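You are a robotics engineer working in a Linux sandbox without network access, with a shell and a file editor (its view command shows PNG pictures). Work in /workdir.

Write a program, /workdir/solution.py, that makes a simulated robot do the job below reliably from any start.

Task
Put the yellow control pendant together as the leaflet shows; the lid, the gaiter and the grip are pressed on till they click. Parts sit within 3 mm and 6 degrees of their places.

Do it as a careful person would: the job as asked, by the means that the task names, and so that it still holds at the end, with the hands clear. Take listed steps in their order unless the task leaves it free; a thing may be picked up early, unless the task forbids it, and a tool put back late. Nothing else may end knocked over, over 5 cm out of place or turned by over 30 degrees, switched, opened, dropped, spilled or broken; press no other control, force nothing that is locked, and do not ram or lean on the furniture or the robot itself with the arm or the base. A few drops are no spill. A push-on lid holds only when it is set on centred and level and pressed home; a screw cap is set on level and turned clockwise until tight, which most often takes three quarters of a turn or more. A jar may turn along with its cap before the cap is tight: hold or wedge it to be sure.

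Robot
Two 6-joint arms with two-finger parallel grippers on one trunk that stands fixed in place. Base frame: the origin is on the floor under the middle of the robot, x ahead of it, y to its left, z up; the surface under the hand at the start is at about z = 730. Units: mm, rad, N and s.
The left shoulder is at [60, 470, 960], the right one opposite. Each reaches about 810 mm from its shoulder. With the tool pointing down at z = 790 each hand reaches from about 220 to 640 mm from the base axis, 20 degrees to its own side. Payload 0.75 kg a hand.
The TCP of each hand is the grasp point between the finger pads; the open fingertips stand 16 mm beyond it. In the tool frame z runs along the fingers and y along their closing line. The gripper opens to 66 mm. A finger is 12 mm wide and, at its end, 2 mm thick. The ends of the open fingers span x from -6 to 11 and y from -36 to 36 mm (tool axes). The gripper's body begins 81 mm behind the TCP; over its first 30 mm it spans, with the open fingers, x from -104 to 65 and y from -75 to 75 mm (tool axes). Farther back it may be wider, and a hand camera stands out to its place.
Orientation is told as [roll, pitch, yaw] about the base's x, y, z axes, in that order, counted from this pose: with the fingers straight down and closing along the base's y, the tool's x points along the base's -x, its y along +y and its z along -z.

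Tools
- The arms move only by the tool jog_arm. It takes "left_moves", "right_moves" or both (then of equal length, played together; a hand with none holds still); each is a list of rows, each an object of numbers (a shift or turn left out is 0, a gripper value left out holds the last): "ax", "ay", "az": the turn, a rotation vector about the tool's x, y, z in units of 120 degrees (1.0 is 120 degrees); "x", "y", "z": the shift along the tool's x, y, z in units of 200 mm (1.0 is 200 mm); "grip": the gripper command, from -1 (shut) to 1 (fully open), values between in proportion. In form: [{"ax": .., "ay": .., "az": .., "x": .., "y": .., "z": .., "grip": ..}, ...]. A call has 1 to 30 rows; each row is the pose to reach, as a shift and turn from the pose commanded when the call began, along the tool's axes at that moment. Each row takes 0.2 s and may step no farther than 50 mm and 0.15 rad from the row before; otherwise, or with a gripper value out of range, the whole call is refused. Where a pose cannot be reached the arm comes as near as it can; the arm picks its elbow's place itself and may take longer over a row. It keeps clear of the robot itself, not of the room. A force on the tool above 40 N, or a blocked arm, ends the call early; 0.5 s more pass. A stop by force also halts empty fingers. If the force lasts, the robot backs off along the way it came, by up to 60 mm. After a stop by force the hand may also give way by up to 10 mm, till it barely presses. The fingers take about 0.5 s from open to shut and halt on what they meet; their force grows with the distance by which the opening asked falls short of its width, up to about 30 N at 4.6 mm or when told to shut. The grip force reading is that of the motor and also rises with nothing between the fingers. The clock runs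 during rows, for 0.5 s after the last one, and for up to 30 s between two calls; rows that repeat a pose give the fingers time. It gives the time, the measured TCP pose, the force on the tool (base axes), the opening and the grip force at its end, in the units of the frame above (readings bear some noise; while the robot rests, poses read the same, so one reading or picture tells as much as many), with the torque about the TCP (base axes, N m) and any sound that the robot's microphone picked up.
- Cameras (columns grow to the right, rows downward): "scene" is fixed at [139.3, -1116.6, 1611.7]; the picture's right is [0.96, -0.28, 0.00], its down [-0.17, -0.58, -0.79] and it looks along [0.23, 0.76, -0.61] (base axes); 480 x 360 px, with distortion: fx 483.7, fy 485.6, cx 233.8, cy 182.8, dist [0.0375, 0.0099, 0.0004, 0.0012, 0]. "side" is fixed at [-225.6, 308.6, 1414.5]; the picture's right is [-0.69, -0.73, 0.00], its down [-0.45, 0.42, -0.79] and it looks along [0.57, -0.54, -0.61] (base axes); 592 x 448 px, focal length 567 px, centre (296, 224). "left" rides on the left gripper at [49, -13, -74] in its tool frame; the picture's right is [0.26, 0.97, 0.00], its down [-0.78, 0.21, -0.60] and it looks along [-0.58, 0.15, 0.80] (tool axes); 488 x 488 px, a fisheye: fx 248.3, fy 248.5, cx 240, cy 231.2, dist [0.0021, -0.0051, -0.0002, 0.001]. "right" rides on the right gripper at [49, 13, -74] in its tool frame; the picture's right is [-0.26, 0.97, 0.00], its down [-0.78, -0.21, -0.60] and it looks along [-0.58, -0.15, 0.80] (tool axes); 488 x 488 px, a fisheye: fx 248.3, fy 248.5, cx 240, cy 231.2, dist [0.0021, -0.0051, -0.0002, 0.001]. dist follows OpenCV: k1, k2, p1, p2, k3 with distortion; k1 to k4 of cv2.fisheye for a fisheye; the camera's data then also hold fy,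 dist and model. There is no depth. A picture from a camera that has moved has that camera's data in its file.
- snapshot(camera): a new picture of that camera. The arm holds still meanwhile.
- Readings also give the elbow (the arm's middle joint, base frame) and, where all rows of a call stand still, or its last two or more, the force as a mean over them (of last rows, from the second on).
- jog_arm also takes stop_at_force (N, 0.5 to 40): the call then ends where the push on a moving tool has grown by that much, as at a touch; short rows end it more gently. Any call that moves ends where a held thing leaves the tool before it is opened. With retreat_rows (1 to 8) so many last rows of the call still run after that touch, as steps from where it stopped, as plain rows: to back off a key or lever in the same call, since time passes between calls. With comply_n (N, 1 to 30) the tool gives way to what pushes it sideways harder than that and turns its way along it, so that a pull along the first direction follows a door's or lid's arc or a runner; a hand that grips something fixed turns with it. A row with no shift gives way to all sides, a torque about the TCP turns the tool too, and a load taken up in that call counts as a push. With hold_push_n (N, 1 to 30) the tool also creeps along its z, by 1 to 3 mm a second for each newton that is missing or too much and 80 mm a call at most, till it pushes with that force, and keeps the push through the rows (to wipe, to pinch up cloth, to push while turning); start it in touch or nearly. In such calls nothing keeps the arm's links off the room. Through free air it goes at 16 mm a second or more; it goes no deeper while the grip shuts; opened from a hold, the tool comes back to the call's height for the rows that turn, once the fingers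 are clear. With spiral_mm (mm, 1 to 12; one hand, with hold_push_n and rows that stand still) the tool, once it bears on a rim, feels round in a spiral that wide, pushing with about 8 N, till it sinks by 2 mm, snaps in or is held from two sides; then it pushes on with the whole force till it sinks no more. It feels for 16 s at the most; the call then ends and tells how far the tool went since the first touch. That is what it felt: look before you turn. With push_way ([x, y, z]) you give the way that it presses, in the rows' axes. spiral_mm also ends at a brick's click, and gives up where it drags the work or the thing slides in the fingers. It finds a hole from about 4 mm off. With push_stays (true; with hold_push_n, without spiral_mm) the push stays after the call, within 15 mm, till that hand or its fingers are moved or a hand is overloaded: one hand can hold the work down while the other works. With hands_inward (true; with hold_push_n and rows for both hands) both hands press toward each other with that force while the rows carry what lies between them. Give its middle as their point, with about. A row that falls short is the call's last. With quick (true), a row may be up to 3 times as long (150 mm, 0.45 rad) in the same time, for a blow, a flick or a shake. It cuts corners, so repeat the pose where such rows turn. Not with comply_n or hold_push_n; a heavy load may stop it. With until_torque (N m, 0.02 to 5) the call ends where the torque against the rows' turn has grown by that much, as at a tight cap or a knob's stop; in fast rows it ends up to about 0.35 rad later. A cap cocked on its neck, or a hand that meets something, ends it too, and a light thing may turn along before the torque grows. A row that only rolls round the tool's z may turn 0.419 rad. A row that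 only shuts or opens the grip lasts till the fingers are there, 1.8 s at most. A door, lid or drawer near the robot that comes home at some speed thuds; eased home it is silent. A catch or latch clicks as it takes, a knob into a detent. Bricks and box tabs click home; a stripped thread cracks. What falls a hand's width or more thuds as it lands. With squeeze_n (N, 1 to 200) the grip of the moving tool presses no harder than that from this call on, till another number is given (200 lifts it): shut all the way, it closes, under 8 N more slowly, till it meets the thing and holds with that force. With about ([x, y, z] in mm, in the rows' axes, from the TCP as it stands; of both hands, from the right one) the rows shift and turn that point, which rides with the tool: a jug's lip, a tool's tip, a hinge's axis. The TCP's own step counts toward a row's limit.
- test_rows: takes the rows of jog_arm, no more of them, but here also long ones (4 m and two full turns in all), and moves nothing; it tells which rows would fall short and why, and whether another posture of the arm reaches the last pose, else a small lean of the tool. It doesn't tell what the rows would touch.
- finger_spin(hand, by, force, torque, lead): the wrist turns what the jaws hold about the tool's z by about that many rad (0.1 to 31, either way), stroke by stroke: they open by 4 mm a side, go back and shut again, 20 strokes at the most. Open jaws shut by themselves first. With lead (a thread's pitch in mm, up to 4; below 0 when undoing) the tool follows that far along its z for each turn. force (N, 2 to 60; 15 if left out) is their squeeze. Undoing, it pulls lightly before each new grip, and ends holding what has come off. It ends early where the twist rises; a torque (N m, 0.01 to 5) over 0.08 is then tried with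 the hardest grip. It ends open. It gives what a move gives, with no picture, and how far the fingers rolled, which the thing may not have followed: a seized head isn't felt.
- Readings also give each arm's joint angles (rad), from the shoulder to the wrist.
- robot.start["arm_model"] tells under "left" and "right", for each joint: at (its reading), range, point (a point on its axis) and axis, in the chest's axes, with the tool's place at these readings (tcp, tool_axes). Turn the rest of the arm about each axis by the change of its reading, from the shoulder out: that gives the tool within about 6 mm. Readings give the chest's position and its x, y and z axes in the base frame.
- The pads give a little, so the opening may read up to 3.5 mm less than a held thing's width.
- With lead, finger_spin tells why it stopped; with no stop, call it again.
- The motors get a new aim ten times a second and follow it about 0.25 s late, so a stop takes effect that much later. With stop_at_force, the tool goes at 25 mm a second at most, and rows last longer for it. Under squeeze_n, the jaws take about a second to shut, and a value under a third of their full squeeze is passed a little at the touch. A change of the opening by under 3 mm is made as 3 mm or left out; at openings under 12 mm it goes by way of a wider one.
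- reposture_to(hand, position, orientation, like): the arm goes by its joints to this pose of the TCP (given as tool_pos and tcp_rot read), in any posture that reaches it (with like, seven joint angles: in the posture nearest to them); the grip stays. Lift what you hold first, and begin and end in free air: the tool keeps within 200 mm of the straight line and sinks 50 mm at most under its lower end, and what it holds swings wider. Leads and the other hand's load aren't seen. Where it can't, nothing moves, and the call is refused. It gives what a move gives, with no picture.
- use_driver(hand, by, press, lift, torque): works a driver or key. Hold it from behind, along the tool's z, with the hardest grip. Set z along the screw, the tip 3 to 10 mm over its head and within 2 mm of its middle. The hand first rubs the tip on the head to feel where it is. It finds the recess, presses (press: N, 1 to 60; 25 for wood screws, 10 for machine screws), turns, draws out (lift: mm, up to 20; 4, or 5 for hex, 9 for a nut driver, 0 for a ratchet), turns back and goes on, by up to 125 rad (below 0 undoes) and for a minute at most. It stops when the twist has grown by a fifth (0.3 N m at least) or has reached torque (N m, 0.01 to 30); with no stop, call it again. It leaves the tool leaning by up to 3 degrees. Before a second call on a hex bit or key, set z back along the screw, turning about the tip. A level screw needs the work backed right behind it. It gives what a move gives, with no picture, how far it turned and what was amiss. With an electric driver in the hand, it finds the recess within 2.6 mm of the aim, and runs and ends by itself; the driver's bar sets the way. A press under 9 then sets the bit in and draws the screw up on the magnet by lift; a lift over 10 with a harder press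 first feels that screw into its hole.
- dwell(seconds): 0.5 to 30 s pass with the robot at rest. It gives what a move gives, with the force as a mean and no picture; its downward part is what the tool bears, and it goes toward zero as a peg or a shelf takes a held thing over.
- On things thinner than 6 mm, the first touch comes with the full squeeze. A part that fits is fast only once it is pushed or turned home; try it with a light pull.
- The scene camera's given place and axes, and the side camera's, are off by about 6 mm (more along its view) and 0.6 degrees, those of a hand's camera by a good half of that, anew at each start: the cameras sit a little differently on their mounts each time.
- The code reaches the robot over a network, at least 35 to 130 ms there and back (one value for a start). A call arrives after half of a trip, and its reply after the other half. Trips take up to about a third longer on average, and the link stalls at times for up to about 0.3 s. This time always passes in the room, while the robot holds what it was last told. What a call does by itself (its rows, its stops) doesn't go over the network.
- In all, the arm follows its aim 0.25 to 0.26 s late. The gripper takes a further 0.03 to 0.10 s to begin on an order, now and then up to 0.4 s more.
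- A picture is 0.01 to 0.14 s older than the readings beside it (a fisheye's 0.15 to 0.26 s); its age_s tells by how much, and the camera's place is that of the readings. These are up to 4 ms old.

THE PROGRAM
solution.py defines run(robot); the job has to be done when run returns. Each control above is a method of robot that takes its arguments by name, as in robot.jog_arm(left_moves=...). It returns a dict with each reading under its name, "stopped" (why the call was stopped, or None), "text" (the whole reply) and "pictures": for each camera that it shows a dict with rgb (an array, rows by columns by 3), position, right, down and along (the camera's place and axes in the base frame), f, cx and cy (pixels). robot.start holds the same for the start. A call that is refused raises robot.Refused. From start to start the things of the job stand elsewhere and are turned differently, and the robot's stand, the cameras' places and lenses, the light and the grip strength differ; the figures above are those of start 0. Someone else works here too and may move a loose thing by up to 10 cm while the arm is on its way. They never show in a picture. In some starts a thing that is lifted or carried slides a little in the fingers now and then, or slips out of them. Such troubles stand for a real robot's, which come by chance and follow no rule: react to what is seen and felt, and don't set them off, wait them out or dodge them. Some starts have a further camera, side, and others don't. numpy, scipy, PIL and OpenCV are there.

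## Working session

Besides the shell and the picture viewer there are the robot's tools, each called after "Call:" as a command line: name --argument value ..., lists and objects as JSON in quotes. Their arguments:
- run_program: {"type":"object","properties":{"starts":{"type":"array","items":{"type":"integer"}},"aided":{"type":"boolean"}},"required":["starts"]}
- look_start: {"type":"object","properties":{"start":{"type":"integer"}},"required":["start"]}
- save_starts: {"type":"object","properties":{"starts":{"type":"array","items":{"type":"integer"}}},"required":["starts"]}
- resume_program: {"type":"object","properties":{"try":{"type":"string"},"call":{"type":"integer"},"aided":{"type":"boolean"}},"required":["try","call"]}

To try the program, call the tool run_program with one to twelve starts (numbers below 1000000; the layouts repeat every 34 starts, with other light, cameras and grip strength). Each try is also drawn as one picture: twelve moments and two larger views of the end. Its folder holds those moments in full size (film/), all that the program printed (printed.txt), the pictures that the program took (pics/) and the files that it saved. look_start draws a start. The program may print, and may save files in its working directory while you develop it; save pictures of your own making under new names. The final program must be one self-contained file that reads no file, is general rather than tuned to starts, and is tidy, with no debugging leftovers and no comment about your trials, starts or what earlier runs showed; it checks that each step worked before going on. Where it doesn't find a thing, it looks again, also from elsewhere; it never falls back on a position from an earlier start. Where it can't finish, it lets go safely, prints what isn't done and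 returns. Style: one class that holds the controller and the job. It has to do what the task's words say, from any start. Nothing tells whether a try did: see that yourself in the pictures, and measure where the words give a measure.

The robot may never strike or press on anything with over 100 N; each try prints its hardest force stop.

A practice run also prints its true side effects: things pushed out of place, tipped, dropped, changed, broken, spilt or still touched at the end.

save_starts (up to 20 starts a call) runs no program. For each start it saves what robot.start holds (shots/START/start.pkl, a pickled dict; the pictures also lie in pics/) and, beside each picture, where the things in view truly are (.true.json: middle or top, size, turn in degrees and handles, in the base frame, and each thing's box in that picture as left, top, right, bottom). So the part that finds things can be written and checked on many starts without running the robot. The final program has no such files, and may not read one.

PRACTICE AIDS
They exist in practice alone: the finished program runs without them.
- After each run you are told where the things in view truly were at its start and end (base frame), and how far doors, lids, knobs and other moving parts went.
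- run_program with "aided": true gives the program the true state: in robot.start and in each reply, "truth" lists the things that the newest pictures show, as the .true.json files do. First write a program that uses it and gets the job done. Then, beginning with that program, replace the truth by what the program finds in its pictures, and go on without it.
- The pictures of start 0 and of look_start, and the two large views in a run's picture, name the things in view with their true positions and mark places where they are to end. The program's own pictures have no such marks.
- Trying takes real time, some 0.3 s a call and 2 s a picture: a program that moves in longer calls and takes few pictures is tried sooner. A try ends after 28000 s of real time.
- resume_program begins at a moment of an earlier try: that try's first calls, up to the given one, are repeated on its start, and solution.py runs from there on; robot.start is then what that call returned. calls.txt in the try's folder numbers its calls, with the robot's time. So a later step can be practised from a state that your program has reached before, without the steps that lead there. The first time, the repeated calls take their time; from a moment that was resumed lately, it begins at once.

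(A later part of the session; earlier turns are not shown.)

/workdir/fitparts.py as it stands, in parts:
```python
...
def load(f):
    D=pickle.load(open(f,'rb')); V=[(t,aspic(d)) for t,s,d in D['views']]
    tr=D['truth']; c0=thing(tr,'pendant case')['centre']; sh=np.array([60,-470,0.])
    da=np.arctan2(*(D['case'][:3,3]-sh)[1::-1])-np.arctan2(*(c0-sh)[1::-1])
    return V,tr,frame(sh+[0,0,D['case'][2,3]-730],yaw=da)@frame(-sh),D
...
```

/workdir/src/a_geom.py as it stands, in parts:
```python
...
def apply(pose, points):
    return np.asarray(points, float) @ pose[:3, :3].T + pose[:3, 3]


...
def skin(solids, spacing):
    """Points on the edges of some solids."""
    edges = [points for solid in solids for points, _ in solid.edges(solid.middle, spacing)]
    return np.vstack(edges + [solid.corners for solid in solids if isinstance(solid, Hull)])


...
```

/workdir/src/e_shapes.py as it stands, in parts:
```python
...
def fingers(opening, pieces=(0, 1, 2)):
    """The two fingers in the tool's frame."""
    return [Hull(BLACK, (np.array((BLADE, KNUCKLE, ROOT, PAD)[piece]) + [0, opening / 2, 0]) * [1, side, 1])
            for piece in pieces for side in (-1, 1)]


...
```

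Call:
run_program --starts '[28]' --aided true

```text
start 28: the program ran to its end; ended at 21 s after 325 calls; force stops 0; side effects: none; picture: runs/017_start28/film.png
truly, at the start (base frame, mm): pendant case middle [370.0, -210.0, 754.0], turned -90.0 degrees; slot grommet middle [289.0, -158.0, 739.0], turned 173.0 degrees; damper ring middle [271.0, -541.0, 736.0], turned -173.0 degrees; slot grommet middle [286.0, -211.0, 739.0], turned 93.0 degrees; damper ring middle [378.0, -434.0, 736.0], turned 173.0 degrees; joystick board middle [338.0, 10.0, 779.0], turned 106.0 degrees; rubber keypad middle [449.0, -390.0, 744.0], turned 128.0 degrees; lid gasket middle [437.0, 47.0, 744.0], turned -83.0 degrees; clamp collar middle [215.0, -227.0, 734.0], turned -44.0 degrees; pendant lid middle [227.0, 16.0, 738.0], turned -102.0 degrees; stick gaiter middle [288.0, -403.0, 747.0], turned -95.0 degrees; stick grip middle [288.0, -275.0, 743.0], turned -69.0 degrees; wooden board rest middle [399.0, 42.0, 736.0], turned -83.0 degrees; pendant leaflet middle [633.0, -165.0, 863.0], turned -84.0 degrees
truly, at the end (base frame, mm): pendant case middle [370.0, -210.0, 754.0], turned -90.0 degrees; slot grommet middle [289.0, -158.0, 739.0], turned 173.0 degrees; damper ring middle [271.0, -541.0, 736.0], turned -173.0 degrees; slot grommet middle [286.0, -211.0, 739.0], turned 93.0 degrees; damper ring middle [378.0, -434.0, 736.0], turned 173.0 degrees; joystick board middle [338.0, 10.0, 779.0], turned 106.0 degrees; rubber keypad middle [449.0, -390.0, 744.0], turned 128.0 degrees; lid gasket middle [437.0, 47.0, 744.0], turned -83.0 degrees; clamp collar middle [215.0, -227.0, 734.0], turned -44.0 degrees; pendant lid middle [227.0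, 16.0, 738.0], turned -102.0 degrees; stick gaiter middle [288.0, -403.0, 747.0], turned -95.0 degrees; stick grip middle [288.0, -275.0, 743.0], turned -69.0 degrees; pendant leaflet middle [633.0, -165.0, 863.0], turned -84.0 degrees; wooden board rest middle [399.0, 42.0, 736.0], turned -83.0 degrees
d 
[90. 28.] 748 252.0 5: the arm would meet the robot's body; short by 4.0 mm and 
[90. 28.] 790 236.0 5: the arm would meet the robot's body; short by 4.0 mm and 
[135.   0.] 748 240.0 5: the arm would meet the robot's body; short by 6.0 mm and 
[135.   0.] 790 234.0 5: the arm would meet the robot's body; short by 5.0 mm and 
[135.   0.] 830 214.0 5: the arm would meet the robot's body; short by 4.0 mm and 
[135. -28.] 748 218.0 5: the arm would meet the robot's body; short by 4.0 mm and 
[135. -28.] 790 218.0 5: the arm would meet the robot's body; short by 4.0 mm and 
[135.  28.] 748 300.0 5: the arm would meet the robot's body; short by 5.0 mm and 
[135.  28.] 790 294.0 5: the arm would meet the robot's body; short by 4.0 mm and 
skip [180.   0.] 748 right hand would fall short: row 4 (row 4: joint 6 at its end (1 is at the shoulder); short by 4.0 mm and 0.559 rad; ano
skip [180.   0.] 790 right hand would fall short: row 4 (row 4: joint 6 at its end (1 is at the shoulder); short by 3.0 mm and 0.559 rad; ano
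skip [180.   0.] 830 right hand would fall short: row 4 (row 4: joint 6 at its end (1 is at the shoulder); short by 2.0 mm and 0.559 rad; ano
[180. -28.] 748 180.0 5: the arm would meet the robot's body; short by 5.0 mm and 
[180. -28.] 790 188.0 5: the arm would meet the robot's body; short by 3.0 mm and 
[-90.   0.] 748 252.0 5: the arm would meet the robot's body; short by 4.0 mm and 
[-90.   0.] 790 236.0 5: the arm would meet the robot's body; short by 3.0 mm and 
[-90.   0.] 830 218.0 5: the arm would meet the robot's body; short by 5.0 mm and 
[-90. -28.] 748 252.0 5: the arm would meet the robot's body; short by 4.0 mm and 
[-90. -28.] 790 236.0 5: the arm would meet the robot's body; short by 4.0 mm and 
[-90.  28.] 748 252.0 5: the arm would meet the robot's body; short by 4.0 mm and 
[-90.  28.] 790 236.0 5: the arm would meet the robot's body; short by 6.0 mm and 
[-45.   0.] 748 240.0 5: the arm would meet the robot's body; short by 6.0 mm and 
[-45.   0.] 790 238.0 5: the arm would meet the robot's body; short by 3.0 mm and 
[-45.   0.] 830 216.0 5: the arm would meet the robot's body; short by 5.0 mm and 
[-45. -28.] 748 272.0 5: the arm would meet the robot's body; short by 5.0 mm and 
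[-45. -28.] 790 254.0 5: the arm would meet the robot's body; short by 4.0 mm and 
[-45.  28.] 748 220.0 5: the arm would meet the robot's body; short by 4.0 mm and 
[-45.  28.] 790 218.0 5: the arm would meet the robot's body; short by 4.0 mm and
```

```bash
cd /workdir; cat runs/017*/printed.txt | cut -c1-110 | head -30
```

```text
[0] travel left [330. 300. 950.] 1 30.0
[3.0] travel right [ 380. -300.  880.] 1 30.0
[0. 0.] 748 240.0 5: the arm would meet the robot's body; short by 6.0 mm and 
[0. 0.] 790 204.0 5: the arm would meet the robot's body; short by 4.0 mm and 
[0. 0.] 830 190.0 5: the arm would meet the robot's body; short by 5.0 mm and 
[ 0. 28.] 748 194.0 5: the arm would meet the robot's body; short by 3.0 mm and 
[ 0. 28.] 790 194.0 5: the arm would meet the robot's body; short by 3.0 mm and 
[45.  0.] 748 240.0 5: the arm would meet the robot's body; short by 6.0 mm and 
[45.  0.] 790 238.0 5: the arm would meet the robot's body; short by 5.0 mm and 
[45.  0.] 830 216.0 5: the arm would meet the robot's body; short by 5.0 mm and 
[45. 28.] 748 220.0 5: the arm would meet the robot's body; short by 5.0 mm and 
[45. 28.] 790 218.0 5: the arm would meet the robot's body; short by 5.0 mm and 
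[90.  0.] 748 252.0 5: the arm would meet the robot's body; short by 4.0 mm and 
[90.  0.] 790 236.0 5: the arm would meet the robot's body; short by 4.0 mm and 
[90.  0.] 830 218.0 5: the arm would meet the robot's body; short by 5.0 mm and 
[ 90. -28.] 748 250.0 5: the arm would meet the robot's body; short by 5.0 mm and 
[ 90. -28.] 790 236.0 5: the arm would meet the robot's body; short by 4.0 mm and 
[90. 28.] 748 252.0 5: the arm would meet the robot's body; short by 4.0 mm and 
[90. 28.] 790 236.0 5: the arm would meet the robot's body; short by 4.0 mm and 
[135.   0.] 748 240.0 5: the arm would meet the robot's body; short by 6.0 mm and 
[135.   0.] 790 234.0 5: the arm would meet the robot's body; short by 5.0 mm and 
[135.   0.] 830 214.0 5: the arm would meet the robot's body; short by 4.0 mm and 
[135. -28.] 748 218.0 5: the arm would meet the robot's body; short by 4.0 mm and 
[135. -28.] 790 218.0 5: the arm would meet the robot's body; short by 4.0 mm and 
[135.  28.] 748 300.0 5: the arm would meet the robot's body; short by 5.0 mm and 
[135.  28.] 790 294.0 5: the arm would meet the robot's body; short by 4.0 mm and 
skip [180.   0.] 748 right hand would fall short: row 4 (row 4: joint 6 at its end (1 is at the shoulder); sho
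skip [180.   0.] 790 right hand would fall short: row 4 (row 4: joint 6 at its end (1 is at the shoulder); sho
skip [180.   0.] 830 right hand would fall short: row 4 (row 4: joint 6 at its end (1 is at the shoulder); sho
[180. -28.] 748 180.0 5: the arm would meet the robot's body; short by 5.0 mm and 
```

```bash
cd /workdir && cat > t10.py <<'E'
from eng import *
D=pickle.load(open('runs/017_start28/limits.pkl','rb'))
def dist(P,x0,z1): 
    dx=P[:,0]-x0; dz=P[:,2]-z1
    return np.where((dx>0)&(dz>0),np.hypot(dx,dz),np.maximum(dx,dz)).min()
def boxes(p):
    return [box(BLACK,(-p[0],p[1]),(-p[2],p[2]),(-111,-p[3])),box(BLACK,(-p[4],-20),(-p[5],p[5]),(-155,-p[6])),box(BLACK,(20,p[7]),(-p[8],p[8]),(-100,-p[9]))]
def ev(p,x0,z1):
    P=np.vstack([skin(boxes(p),3),skin(fingers(66),3)])
    return np.array([dist(apply(T,P),x0,z1) for T,w in D])
p0=np.array([24,24,77,78,116,28,98,68,30,64.])
best=min((ev(p0,x0,z1).std(),x0,z1) for x0 in (150,160,170) for z1 in range(800,870,5)); print(best)
r=least_squares(lambda v:np.r_[ev(v[:10],v[10],v[11])-v[12],(v[:10]-p0)/15,(v[12]-10)/5],np.r_[p0,best[1:],10],diff_step=1e-2,loss='soft_l1'); print(r.x)
e=ev(r.x[:10],*r.x[10:12])-r.x[12]; e0=ev(p0,*r.x[10:12])-r.x[12]
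for (T,w),a,b in zip(D,e,e0): print(T[:3,3],T[:3,0],T[:3,2],'%.1f %.1f'%(a,b))
E
python t10.py
```

```text
(np.float64(4.873259213710505), 170, 835)
[ 17.77  12.05  74.77  72.98 104.31  20.72  99.83  63.03  25.36  69.57 176.91 836.46   0.09]
[ 240. -300.  748.] [-1.  0.  0.] [ 0.  0. -1.] -0.0 -5.0
[ 204. -300.  790.] [-1.  0.  0.] [ 0.  0. -1.] 0.3 0.3
[ 190. -300.  830.] [-1.  0.  0.] [ 0.  0. -1.] -0.8 -0.8
[ 194. -300.  748.] [-0.88  0.    0.47] [-0.47  0.   -0.88] 0.3 -3.7
[ 194. -300.  790.] [-0.88  0.    0.47] [-0.47  0.   -0.88] 2.5 2.5
[ 240. -300.  748.] [-0.71 -0.71  0.  ] [ 0.  0. -1.] 0.5 -8.4
[ 238. -300.  790.] [-0.71 -0.71  0.  ] [ 0.  0. -1.] 0.2 0.2
[ 216. -300.  830.] [-0.71 -0.71  0.  ] [ 0.  0. -1.] -0.7 -0.7
[ 220. -300.  748.] [-0.62 -0.62  0.47] [-0.33 -0.33 -0.88] -0.2 -0.5
[ 218. -300.  790.] [-0.62 -0.62  0.47] [-0.33 -0.33 -0.88] 0.7 0.7
[ 252. -300.  748.] [-0. -1.  0.] [ 0.  0. -1.] 0.2 -2.0
[ 236. -300.  790.] [-0. -1.  0.] [ 0.  0. -1.] -0.4 -0.4
[ 218. -300.  830.] [-0. -1.  0.] [ 0.  0. -1.] -1.6 -1.6
[ 250. -300.  748.] [-0.   -0.88 -0.47] [ 0.    0.47 -0.88] -1.8 -4.0
[ 236. -300.  790.] [-0.   -0.88 -0.47] [ 0.    0.47 -0.88] -0.4 -0.4
[ 252. -300.  748.] [-0.   -0.88  0.47] [-0.   -0.47 -0.88] 0.2 -2.0
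[ 236. -300.  790.] [-0.   -0.88  0.47] [-0.   -0.47 -0.88] -0.4 -0.4
[ 240. -300.  748.] [ 0.71 -0.71  0.  ] [ 0.  0. -1.] -2.4 -8.4
[ 234. -300.  790.] [ 0.71 -0.71  0.  ] [ 0.  0. -1.] 5.6 5.6
[ 214. -300.  830.] [ 0.71 -0.71  0.  ] [ 0.  0. -1.] 2.9 2.9
[ 218. -300.  748.] [ 0.62 -0.62 -0.47] [-0.33  0.33 -0.88] 1.3 -2.5
[ 218. -300.  790.] [ 0.62 -0.62 -0.47] [-0.33  0.33 -0.88] 7.5 7.5
[ 300. -300.  748.] [ 0.62 -0.62  0.47] [ 0.33 -0.33 -0.88] -5.7 -16.2
[ 294. -300.  790.] [ 0.62 -0.62  0.47] [ 0.33 -0.33 -0.88] 1.5 -9.3
[ 180. -300.  748.] [ 0.88 -0.   -0.47] [-0.47  0.   -0.88] -4.8 -4.8
[ 188. -300.  790.] [ 0.88 -0.   -0.47] [-0.47  0.   -0.88] 3.2 3.2
[ 252. -300.  748.] [-0.  1.  0.] [ 0.  0. -1.] 0.2 -2.0
[ 236. -300.  790.] [-0.  1.  0.] [ 0.  0. -1.] -0.4 -0.4
[ 218. -300.  830.] [-0.  1.  0.] [ 0.  0. -1.] -1.6 -1.6
[ 252. -300.  748.] [-0.    0.88 -0.47] [ 0.   -0.47 -0.88] 0.2 -2.0
[ 236. -300.  790.] [-0.    0.88 -0.47] [ 0.   -0.47 -0.88] -0.4 -0.4
[ 252. -300.  748.] [-0.    0.88  0.47] [-0.    0.47 -0.88] 0.2 -2.0
[ 236. -300.  790.] [-0.    0.88  0.47] [-0.    0.47 -0.88] -0.4 -0.4
[ 240. -300.  748.] [-0.71  0.71  0.  ] [ 0.  0. -1.] 0.5 -8.4
[ 238. -300.  790.] [-0.71  0.71  0.  ] [ 0.  0. -1.] 0.2 0.2
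[ 216. -300.  830.] [-0.71  0.71  0.  ] [ 0.  0. -1.] -0.7 -0.7
[ 272. -300.  748.] [-0.62  0.62 -0.47] [ 0.33 -0.33 -0.88] -0.1 -8.4
[ 254. -300.  790.] [-0.62  0.62 -0.47] [ 0.33 -0.33 -0.88] -5.9 -11.4
[ 220. -300.  748.] [-0.62  0.62  0.47] [-0.33  0.33 -0.88] -0.2 -0.5
[ 218. -300.  790.] [-0.62  0.62  0.47] [-0.33  0.33 -0.88] 0.7 0.7
```

```bash
cd /workdir; ls; wc -l src/*.py eng.py
```

```text
__pycache__
base.py
cal_006_start9.pkl
case_fit.pkl
dv.py
eng.py
fit_case.py
fit_finger.py
fitparts.py
mos.py
mount9.pkl
old_linkage.py
pics
runs
shots
solution.py
src
start0
t1.py
t10.py
t2.py
t3.py
t4.py
t5.py
t5b.py
t6.py
t7.py
t8.py
t9.py
tab.py
tab.txt
truth_all.pkl
v
  274 src/a_geom.py
    8 src/b_pal.py
  175 src/c_vision.py
  112 src/d_arm.py
  172 src/e_shapes.py
  225 src/f_ctl.py
   76 src/g_plan.py
  136 src/h_job.py
  154 eng.py
 1332 total
```

```bash
cd /workdir; cat src/a_geom.py src/b_pal.py src/c_vision.py
```

```text
import time
from dataclasses import dataclass
from functools import lru_cache

import cv2
import numpy as np
from scipy import ndimage
from scipy.optimize import least_squares
from scipy.spatial import ConvexHull
from scipy.spatial.transform import Rotation

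# ---------------------------------------------------------------- geometry

UP = np.array([0.0, 0.0, 1.0])
TOOL_DOWN = np.diag([-1.0, 1.0, -1.0])


def unit(v):
    v = np.asarray(v, float)
    return v / (np.linalg.norm(v, axis=-1, keepdims=True) + 1e-12)


def norm(v):
    return float(np.linalg.norm(v))


def turn(vector):
    """Rotation matrix of a rotation vector."""
    return cv2.Rodrigues(np.asarray(vector, float).reshape(3))[0]


def turn_vector(matrix):
    """Rotation vector of a rotation matrix."""
    spin = np.array([matrix[2, 1] - matrix[1, 2], matrix[0, 2] - matrix[2, 0], matrix[1, 0] - matrix[0, 1]]) / 2
    cosine = (np.trace(matrix[:3, :3]) - 1) / 2
    if cosine < -0.9:
        return Rotation.from_matrix(matrix[:3, :3]).as_rotvec()
    return spin * np.arctan2(norm(spin) + 1e-12, cosine) / (norm(spin) + 1e-12)


def frame(place=(0, 0, 0), axes=None, yaw=None):
    """A pose as a 4 x 4 matrix."""
    pose = np.eye(4)
    pose[:3, 3] = place
    if axes is not None:
        pose[:3, :3] = axes
    if yaw is not None:
        pose[:3, :3] = turn(UP * yaw) @ pose[:3, :3]
    return pose


def inverse(pose):
    return frame(-pose[:3, :3].T @ pose[:3, 3], pose[:3, :3].T)


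def apply(pose, points):
    return np.asarray(points, float) @ pose[:3, :3].T + pose[:3, 3]


def step(change):
    """The pose of a shift and a turn, given as six numbers."""
    return frame(change[:3], turn(change[3:]))


def gap(start, end):
    """The shift and turn from one pose to another, in the first one's axes."""
    between = inverse(start) @ end
    return np.r_[between[:3, 3], turn_vector(between)]


def shifted(pose, by):
    return frame(by) @ pose


def heading(pose):
    return float(np.arctan2(pose[1, 0], pose[0, 0]))


def lean(pose):
    return float(np.arccos(np.clip(abs(pose[2, 2]), 0, 1)))


def surety(information, least_spread):
    """The matrix that scales a fit's errors to unit size; it is never surer than the least spread."""
    return np.linalg.inv(np.linalg.cholesky(np.linalg.inv(information) + np.diag(np.square(least_spread))))


def information_in(pose, spread, pivot):
    """The information matrix of a pose that may shift and turn so much about a point and along the axes of its parent."""
    rates = np.kron(np.eye(2), pose[:3, :3])
    rates[:3, 3:] = np.cross(pose[:3, :3].T, pivot - pose[:3, 3]).T
    return rates.T @ np.diag(np.asarray(spread, float) ** -2) @ rates


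def levelled(pose):
    return frame(pose[:3, 3], yaw=heading(pose))


def wrap(angle, period=2 * np.pi):
    return (angle + period / 2) % period - period / 2


# ---------------------------------------------------------------- shapes


def tube_span(origin, rays, x, y, radius, slope=0.0):
    """Where rays enter and leave an upright cone whose radius is radius + slope * z."""
    ox, oy, r = origin[0] - x, origin[1] - y, radius + slope * origin[2]
    a = rays[:, 0] ** 2 + rays[:, 1] ** 2 - (slope * rays[:, 2]) ** 2
    a = np.where(np.abs(a) < 1e-9, 1e-9, a)
    b = ox * rays[:, 0] + oy * rays[:, 1] - r * slope * rays[:, 2]
    square = b * b - a * (ox * ox + oy * oy - r * r)
    root = np.sqrt(np.maximum(square, 0))
    first, second = (-b - root) / a, (-b + root) / a
    widening = slope * rays[:, 2] > 0
    enter = np.where(a > 0, first, np.where(widening, first, -1e9))
    leave = np.where(a > 0, second, np.where(widening, 1e9, second))
    return np.where((square < 0) & (a > 0), 1e9, enter), leave


def circle(x, y, z, radius, spacing):
    angle = np.linspace(0, 2 * np.pi, max(16, int(2 * np.pi * radius / spacing)), endpoint=False)
    c, s = np.cos(angle), np.sin(angle)
    return np.c_[x + radius * c, y + radius * s, z + 0 * c], np.c_[-s, c, 0 * c]


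def line(start, end, spacing):
    count = max(1, int(round(norm(end - start) / spacing)))
    share = (np.arange(count) + 0.5) / count
    return start + share[:, None] * (end - start), np.tile(unit(end - start), (count, 1))


class Solid:
    """A convex body of one colour with upright round holes through it."""

    def __init__(self, colour, corners, holes):
        self.colour, self.corners, self.holes = colour, np.asarray(corners, float), holes
        self.low, self.high = self.corners.min(0), self.corners.max(0)
        self.middle = (self.low + self.high) / 2
        self.radius = norm(self.high - self.middle)

    def hit(self, origin, rays):
        """Distance and surface normal where each ray meets the body."""
        enter, leave, normal = self.span(origin, rays)
        for x, y, radius in self.holes:
            first, last = tube_span(origin, rays, x, y, radius)
            through = (first <= enter) & (enter < last)
            enter = np.where(through, last, enter)
            wall = origin + rays[through] * last[through, None]
            normal[through] = unit(np.c_[x - wall[:, 0], y - wall[:, 1], 0 * wall[:, 0]])
        return np.where((enter < leave) & (enter > 0), enter, np.inf), normal

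    def distance(self, points):
        """About how far points are outside the body."""
        inside_holes = [radius - np.hypot(points[:, 0] - x, points[:, 1] - y) for x, y, radius in self.holes]
        return np.max([self.outer_distance(points), *inside_holes], 0)

    def edges(self, eye, spacing):
        """Pairs of points and tangents along all edges and outlines."""
        rims = [circle(x, y, z, r, spacing) for x, y, r in self.holes for z in (self.low[2], self.high[2])]
        return rims + self.outer_edges(eye, spacing)


class Hull(Solid):
    """The convex hull of some corners."""

    def __init__(self, colour, corners, holes=()):
        super().__init__(colour, corners, holes)
        hull = ConvexHull(self.corners)
        self.planes = np.unique(hull.equations.round(6), axis=0)
        self.sides = {tuple(sorted(np.delete(face, k)))
                      for i, face in enumerate(hull.simplices) for k, j in enumerate(hull.neighbors[i])
                      if hull.equations[i, :3] @ hull.equations[j, :3] < 0.9999}

    def span(self, origin, rays):
        rate = rays @ self.planes[:, :3].T
        rate[rate == 0] = 1e-12
        reach = -(self.planes[:, :3] @ origin + self.planes[:, 3]) / rate
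        entries = np.where(rate < 0, reach, -np.inf)
        return entries.max(1), np.where(rate > 0, reach, np.inf).min(1), self.planes[entries.argmax(1), :3]

    def outer_distance(self, points):
        return (points @ self.planes[:, :3].T + self.planes[:, 3]).max(1)

    def outer_edges(self, eye, spacing):
        return [line(self.corners[i], self.corners[j], spacing) for i, j in self.sides]


def box(colour, xs, ys, zs, holes=()):
    return Hull(colour, [(x, y, z) for x in xs for y in ys for z in zs], holes)


class Round(Solid):
    """An upright cylinder or cone, with a bore if one is given."""

    def __init__(self, colour, radii, zs, x=0.0, y=0.0, bore=0.0):
        self.x, self.y, self.zs, self.radii = x, y, zs, np.broadcast_to(radii, 2)
        rings = [circle(x, y, z, r, r)[0] for z, r in zip(zs, self.radii)]
        super().__init__(colour, np.vstack(rings), [(x, y, bore)] if bore else [])
        self.slope = (self.radii[1] - self.radii[0]) / (zs[1] - zs[0])

    def span(self, origin, rays):
        side, leave = tube_span(origin, rays, self.x, self.y, self.radii[0] - self.slope * self.zs[0], self.slope)
        ends = (np.array(self.zs)[:, None] - origin[2]) / (rays[:, 2] + 1e-12)
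        outward = unit((origin + rays * side[:, None] - [self.x, self.y, 0]) * [1, 1, 0])
        normal = np.where((side > ends.min(0))[:, None], unit(outward - self.slope * UP), -np.sign(rays[:, 2:]) * UP)
        return np.maximum(side, ends.min(0)), np.minimum(leave, ends.max(0)), normal

    def outer_distance(self, points):
        radius = self.radii[0] + self.slope * (points[:, 2].clip(*self.zs) - self.zs[0])
        beside = np.hypot(points[:, 0] - self.x, points[:, 1] - self.y) - radius
        return np.maximum(beside, np.maximum(self.zs[0] - points[:, 2], points[:, 2] - self.zs[1]))

    def outer_edges(self, eye, spacing):
        found = [circle(self.x, self.y, z, r, spacing) for z, r in zip(self.zs, self.radii)]
        away = np.hypot(eye[0] - self.x, eye[1] - self.y)
        radius = self.radii[0] + self.slope * (eye[2] - self.zs[0])
        if abs(radius) < away:
            for sign in (-1, 1):
                angle = np.arctan2(eye[1] - self.y, eye[0] - self.x) + sign * np.arccos(radius / away)
                ends = [np.array([self.x + r * np.cos(angle), self.y + r * np.sin(angle), z])
                        for z, r in zip(self.zs, self.radii)]
                found.append(line(*ends, spacing))
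        return found


class Moved:
    """A solid at some pose within a larger shape."""

    def __init__(self, solid, pose):
        self.solid, self.pose, self.back = solid, pose, inverse(pose)
        self.colour, self.middle, self.radius = solid.colour, apply(pose, solid.middle), solid.radius

    def hit(self, origin, rays):
        depth, normal = self.solid.hit(apply(self.back, origin), rays @ self.pose[:3, :3])
        return depth, normal @ self.back[:3, :3]

    def edges(self, eye, spacing):
        return [(apply(self.pose, points), tangents @ self.back[:3, :3])
                for points, tangents in self.solid.edges(apply(self.back, eye), spacing)]


def cast(scene, origin, rays):
    """Depth, colour number and normal of what each ray meets first in a list of (solids, pose)."""
    depth, colour, normal = np.full(len(rays), np.inf), np.zeros(len(rays), int), np.tile(UP, (len(rays), 1))
    for solids, pose in scene:
        start, ways = apply(inverse(pose), origin), rays @ pose[:3, :3]
        for solid in solids:
            toward = solid.middle - start
            near = np.flatnonzero((ways @ toward) ** 2 > toward @ toward - solid.radius ** 2)
            if len(near):
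                reach, facing = solid.hit(start, ways[near])
                closer = reach < depth[near] - 1e-3
                near = near[closer]
                depth[near], colour[near], normal[near] = reach[closer], solid.colour, facing[closer] @ pose[:3, :3].T
    return depth, colour, normal


def skin(solids, spacing):
    """Points on the edges of some solids."""
    edges = [points for solid in solids for points, _ in solid.edges(solid.middle, spacing)]
    return np.vstack(edges + [solid.corners for solid in solids if isinstance(solid, Hull)])


def clearance(points, scene, enough=30.0):
    """The least distance from points to a list of (solids, pose)."""
    least = enough
    for solids, pose in scene:
        local = apply(inverse(pose), points)
        low, high = np.min([s.low for s in solids], 0), np.max([s.high for s in solids], 0)
        local = local[np.all((local > low - least) & (local < high + least), 1)]
        if len(local):
            least = min(least, *(solid.distance(local).min() for solid in solids))
    return least
TABLE, PLATE, YELLOW, BLACK, RED, GREY, STEEL, GREEN, WHITE, BLUE, WOOD, GOLD, MIRROR = range(13)
PALETTE = [(145, 142, 105), (105, 98, 85), (175, 122, 38), (42, 39, 34), (135, 48, 36), (125, 116, 100),
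           (170, 160, 135), (48, 88, 42), (190, 175, 145), (42, 55, 72), (145, 98, 52), (190, 140, 50), (0, 0, 0)]
EDGE_TRUST = np.array([1, 1, 1, 1, 1, 1, 0.6, 1, 1, 1, 1, 0.6, 0])
EDGE_NOISE = 0.9
LENS_RIM = 1.05
HAND_ROW = 425
TABLE_HEIGHT = 730.0
# ---------------------------------------------------------------- pictures


def tone(rgb):
    """Lightness, redness and yellowness on a log scale."""
    log = np.log(np.asarray(rgb, np.float32) + 10)
    r, g, b = log[..., 0], log[..., 1], log[..., 2]
    return np.stack([(r + g + b) / 3, r - g, g - b], -1)


TONES = tone(np.array(PALETTE))
TONE_WEIGHT = np.array([0.45, 1.3, 1.0])


class Picture:
    """A camera's picture with its lens and its pose in the base frame."""

    def __init__(self, data):
        self.rgb = np.asarray(data["rgb"], np.float32)
        self.focal = np.array([data["f"], data.get("fy", data["f"])])
        self.centre = np.array([data["cx"], data["cy"]])
        self.fisheye = data.get("model") == "fisheye"
        self.dist = np.array(data.get("dist", np.zeros(5)), float)
        axes = np.array([data["right"], data["down"], data["along"]], float).T
        self.pose = frame(data["position"], Rotation.from_matrix(axes).as_matrix())
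        self.hidden = np.zeros(self.rgb.shape[:2], np.uint8)

    def pixels(self, points):
        """Pixels of points given in the camera's frame."""
        x, y, z = np.moveaxis(points, -1, 0)
        if self.fisheye:
            radius = np.hypot(x, y) + 1e-9
            angle = np.arctan2(radius, z)
            scale = angle * np.polyval(np.r_[self.dist[::-1], 1], angle ** 2) / radius
            return np.stack([x * scale, y * scale], -1) * self.focal + self.centre
        x, y = x / np.maximum(z, 1e-3), y / np.maximum(z, 1e-3)
        k1, k2, p1, p2, k3 = self.dist
        r2 = np.minimum(x * x + y * y, 4)
        scale = 1 + r2 * (k1 + r2 * (k2 + r2 * k3))
        bent = [x * scale + 2 * p1 * x * y + p2 * (r2 + 2 * x * x), y * scale + p1 * (r2 + 2 * y * y) + 2 * p2 * x * y]
        return np.stack(bent, -1) * self.focal + self.centre

    def project(self, points):
        return self.pixels(apply(inverse(self.pose), points))

    def rays(self, pixels):
        """Unit directions of pixels, in the base frame."""
        flat = (np.asarray(pixels, float) - self.centre) / self.focal
        if self.fisheye:
            radius = np.linalg.norm(flat, axis=-1, keepdims=True) + 1e-9
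            angle = radius
            for _ in range(3):
                angle = radius / np.polyval(np.r_[self.dist[::-1], 1], angle ** 2)
            ways = np.concatenate([flat / radius * np.sin(angle), np.cos(angle)], -1)
        else:
            ways = np.concatenate([flat, np.ones_like(flat[..., :1])], -1)
            for _ in range(3):
                ways[..., :2] += flat - (self.pixels(ways) - self.centre) / self.focal
        return unit(ways) @ self.pose[:3, :3].T

    def sample(self, pixels, image=None):
        """Interpolated values at an array of pixels."""
        image = self.rgb if image is None else image
        grid = pixels.astype(np.float32).reshape(len(pixels), -1, 2)
        values = cv2.remap(image, grid, None, cv2.INTER_LINEAR, borderMode=cv2.BORDER_REPLICATE)
        return values.reshape(pixels.shape[:-1] + image.shape[2:])

    def hide(self, solids, pose):
        """Mark the pixels that the hand covers."""
        eye = apply(inverse(pose), self.pose[:3, 3])
        for solid in solids:
            ways = unit(solid.corners - eye)
            ahead = unit(ways.mean(0))
            flat = ways / (ways @ ahead)[:, None] @ np.linalg.svd(ahead[None])[2][1:].T
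            rim = solid.corners[ConvexHull(flat).vertices]
            rim = np.linspace(rim, np.roll(rim, -1, 0), 10, axis=1).reshape(-1, 3)
            cv2.fillPoly(self.hidden, [(self.project(apply(pose, rim)) * 4).round().astype(np.int32)], 1, shift=2)
        self.hidden = cv2.dilate(self.hidden, cv2.getStructuringElement(cv2.MORPH_ELLIPSE, (5, 5)))
        self.hidden[HAND_ROW:] = 1

    def shows(self, pixels):
        """Whether pixels lie in the picture and clear of the hand."""
        inside = np.all((pixels > 3) & (pixels < np.array(self.rgb.shape[1::-1]) - 4), -1)
        if self.fisheye:
            inside &= np.linalg.norm((pixels - self.centre) / self.focal, axis=-1) < LENS_RIM
        spots = np.where(inside[..., None], pixels, 0).round().astype(int)
        return inside & (self.hidden[spots[..., 1], spots[..., 0]] == 0)


class Outline:
    """The edges of a shape that a picture should show, and where it does show them."""

    def __init__(self, picture, solids, pose, scene=(), spacing=3.0):
        eye = picture.pose[:3, 3]
        local_eye = apply(inverse(pose), eye)
        parts = []
        for solid in solids:
            pitch = spacing * max(norm(solid.middle - local_eye), 60) / picture.focal[0]
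            parts += solid.edges(local_eye, pitch)
        points, tangents = (np.vstack(part) for part in zip(*parts))
        world = apply(pose, points)
        pixels = picture.project(world)
        along = picture.project(apply(pose, points + 0.1 * tangents)) - pixels
        distance = np.linalg.norm(world - eye, axis=1)
        keep = picture.shows(pixels) & (np.linalg.norm(along, axis=1) > 0.025 * picture.focal[0] / distance)
        scene = [(solids, pose), *scene]
        keep[keep] = cast(scene, eye, unit(world[keep] - eye))[0] > distance[keep] - 0.25
        points, pixels, across = points[keep], pixels[keep], unit(along[keep])[:, ::-1] * [1, -1]
        sides = np.vstack([pixels - 0.9 * across, pixels + 0.9 * across])
        _, colour, normal = cast(scene, eye, picture.rays(sides))
        tones = TONES[colour] + np.outer(normal[:, 2].clip(0, 1) - 1, [0.45, 0, 0])
        (colour_a, colour_b), (tone_a, tone_b) = np.split(colour, 2), np.split(tones, 2)
        contrast = (tone_b - tone_a) * TONE_WEIGHT
        crease = colour_a == colour_b
        keep = (np.linalg.norm(contrast, axis=1) > 0.1) & ~(crease & (colour_a != YELLOW) & (colour_a != GREY))
        keep &= (colour_a != MIRROR) & (colour_b != MIRROR)
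        self.picture, self.points, self.pixels, self.across = picture, points[keep], pixels[keep], across[keep]
        self.contrast, self.colours = contrast[keep], np.c_[colour_a, colour_b][keep]
        self.trust = np.where(crease, 0.4, 1.0)[keep] * EDGE_TRUST[self.colours].min(1)
        self.found, self.weight = self.pixels, self.trust

    def search(self, pose, reach):
        """Look across each edge, up to reach pixels from where the pose puts it."""
        pixels = self.picture.project(apply(pose, self.points))
        offsets = np.arange(-2 * round(reach) - 7, 2 * round(reach) + 8) / 2
        spots = pixels[:, None] + offsets[None, :, None] * self.across[:, None]
        along = self.across[:, None, ::-1] * [1, -1]
        profile = sum(self.picture.sample(spots + k * along) for k in (-1, 0, 1)) / 3
        tones = tone(profile) * TONE_WEIGHT
        change = (tones[:, 6:] - tones[:, :-6])[:, 2:-2]
        size = np.linalg.norm(self.contrast, axis=1)
        match = np.einsum("nkc,nc->nk", change, self.contrast / size[:, None])
        match = np.clip(match / np.minimum(size, 0.35)[:, None], 0, None) ** 0.7
        match *= np.clip(np.einsum("nkc,nc->nk", unit(change), unit(self.contrast)), 0, 1)
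        match *= self.picture.shows(spots[:, 5:-5])
        best = (match * np.exp(-0.5 * (offsets[5:-5] / reach) ** 2)).argmax(1)
        rows = np.arange(len(best))
        way = unit(profile[rows, best + 8] - profile[rows, best + 2])
        slope = np.einsum("nkc,nc->nk", profile[:, 2:] - profile[:, :-2], way)
        window = best[:, None] + 4 + np.arange(-3, 4)
        peak = window[rows, slope[rows[:, None], window].argmax(1)]
        before, top, after = (slope[rows, peak + k] for k in (-1, 0, 1))
        fine = np.clip((before - after) / (2 * np.minimum(before + after - 2 * top, -1e-3)), -1, 1)
        self.found = pixels + (offsets[peak + 1] + fine / 2)[:, None] * self.across
        self.quality = np.clip((match[rows, best] - 0.25) / 0.5, 0, 1)
        self.weight = self.trust * self.quality

    def misses(self, pose):
        return np.sum((self.picture.project(apply(pose, self.points)) - self.found) * self.across, 1)

    def agreement(self, pose):
        """The share of the edges that lie where the pose puts them."""
        return float(np.sum(self.weight * (np.abs(self.misses(pose)) < 1.1)) / (self.trust.sum() + 4))


def fit_shape(picture, solids, guess, spread, scene=(), reaches=(6, 4, 2.5, 1.5), start=None):
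    """Move a shape till its edges match a picture; spread tells how sure the guess is, in its own axes.

    Gives the pose, the share of edges that agree, and the information matrix.
    """
    spread = np.asarray(spread, float)
    prior = np.diag(spread ** -2.0) if spread.ndim == 1 else spread
    pose, nudges = guess if start is None else start, np.diag([0.02] * 3 + [2e-4] * 3)
    for reach in reaches:
        outline = Outline(picture, solids, pose, scene)
        if len(outline.points) < 8:
            return guess, 0.0, prior
        outline.search(pose, reach)
        for scale in np.geomspace(reach / 2, max(reach / 5, 0.45), 4):
            miss = outline.misses(pose)
            rates = np.stack([(outline.misses(pose @ step(n)) - miss) / n.sum() for n in nudges], 1)
            weight = outline.weight / (1 + (miss / scale) ** 2) ** 2 / EDGE_NOISE ** 2
            information = rates.T @ (weight[:, None] * rates) + prior
            pose = pose @ step(-np.linalg.solve(information, rates.T @ (weight * miss) + prior @ gap(guess, pose)))
    return pose, outline.agreement(pose), information
```

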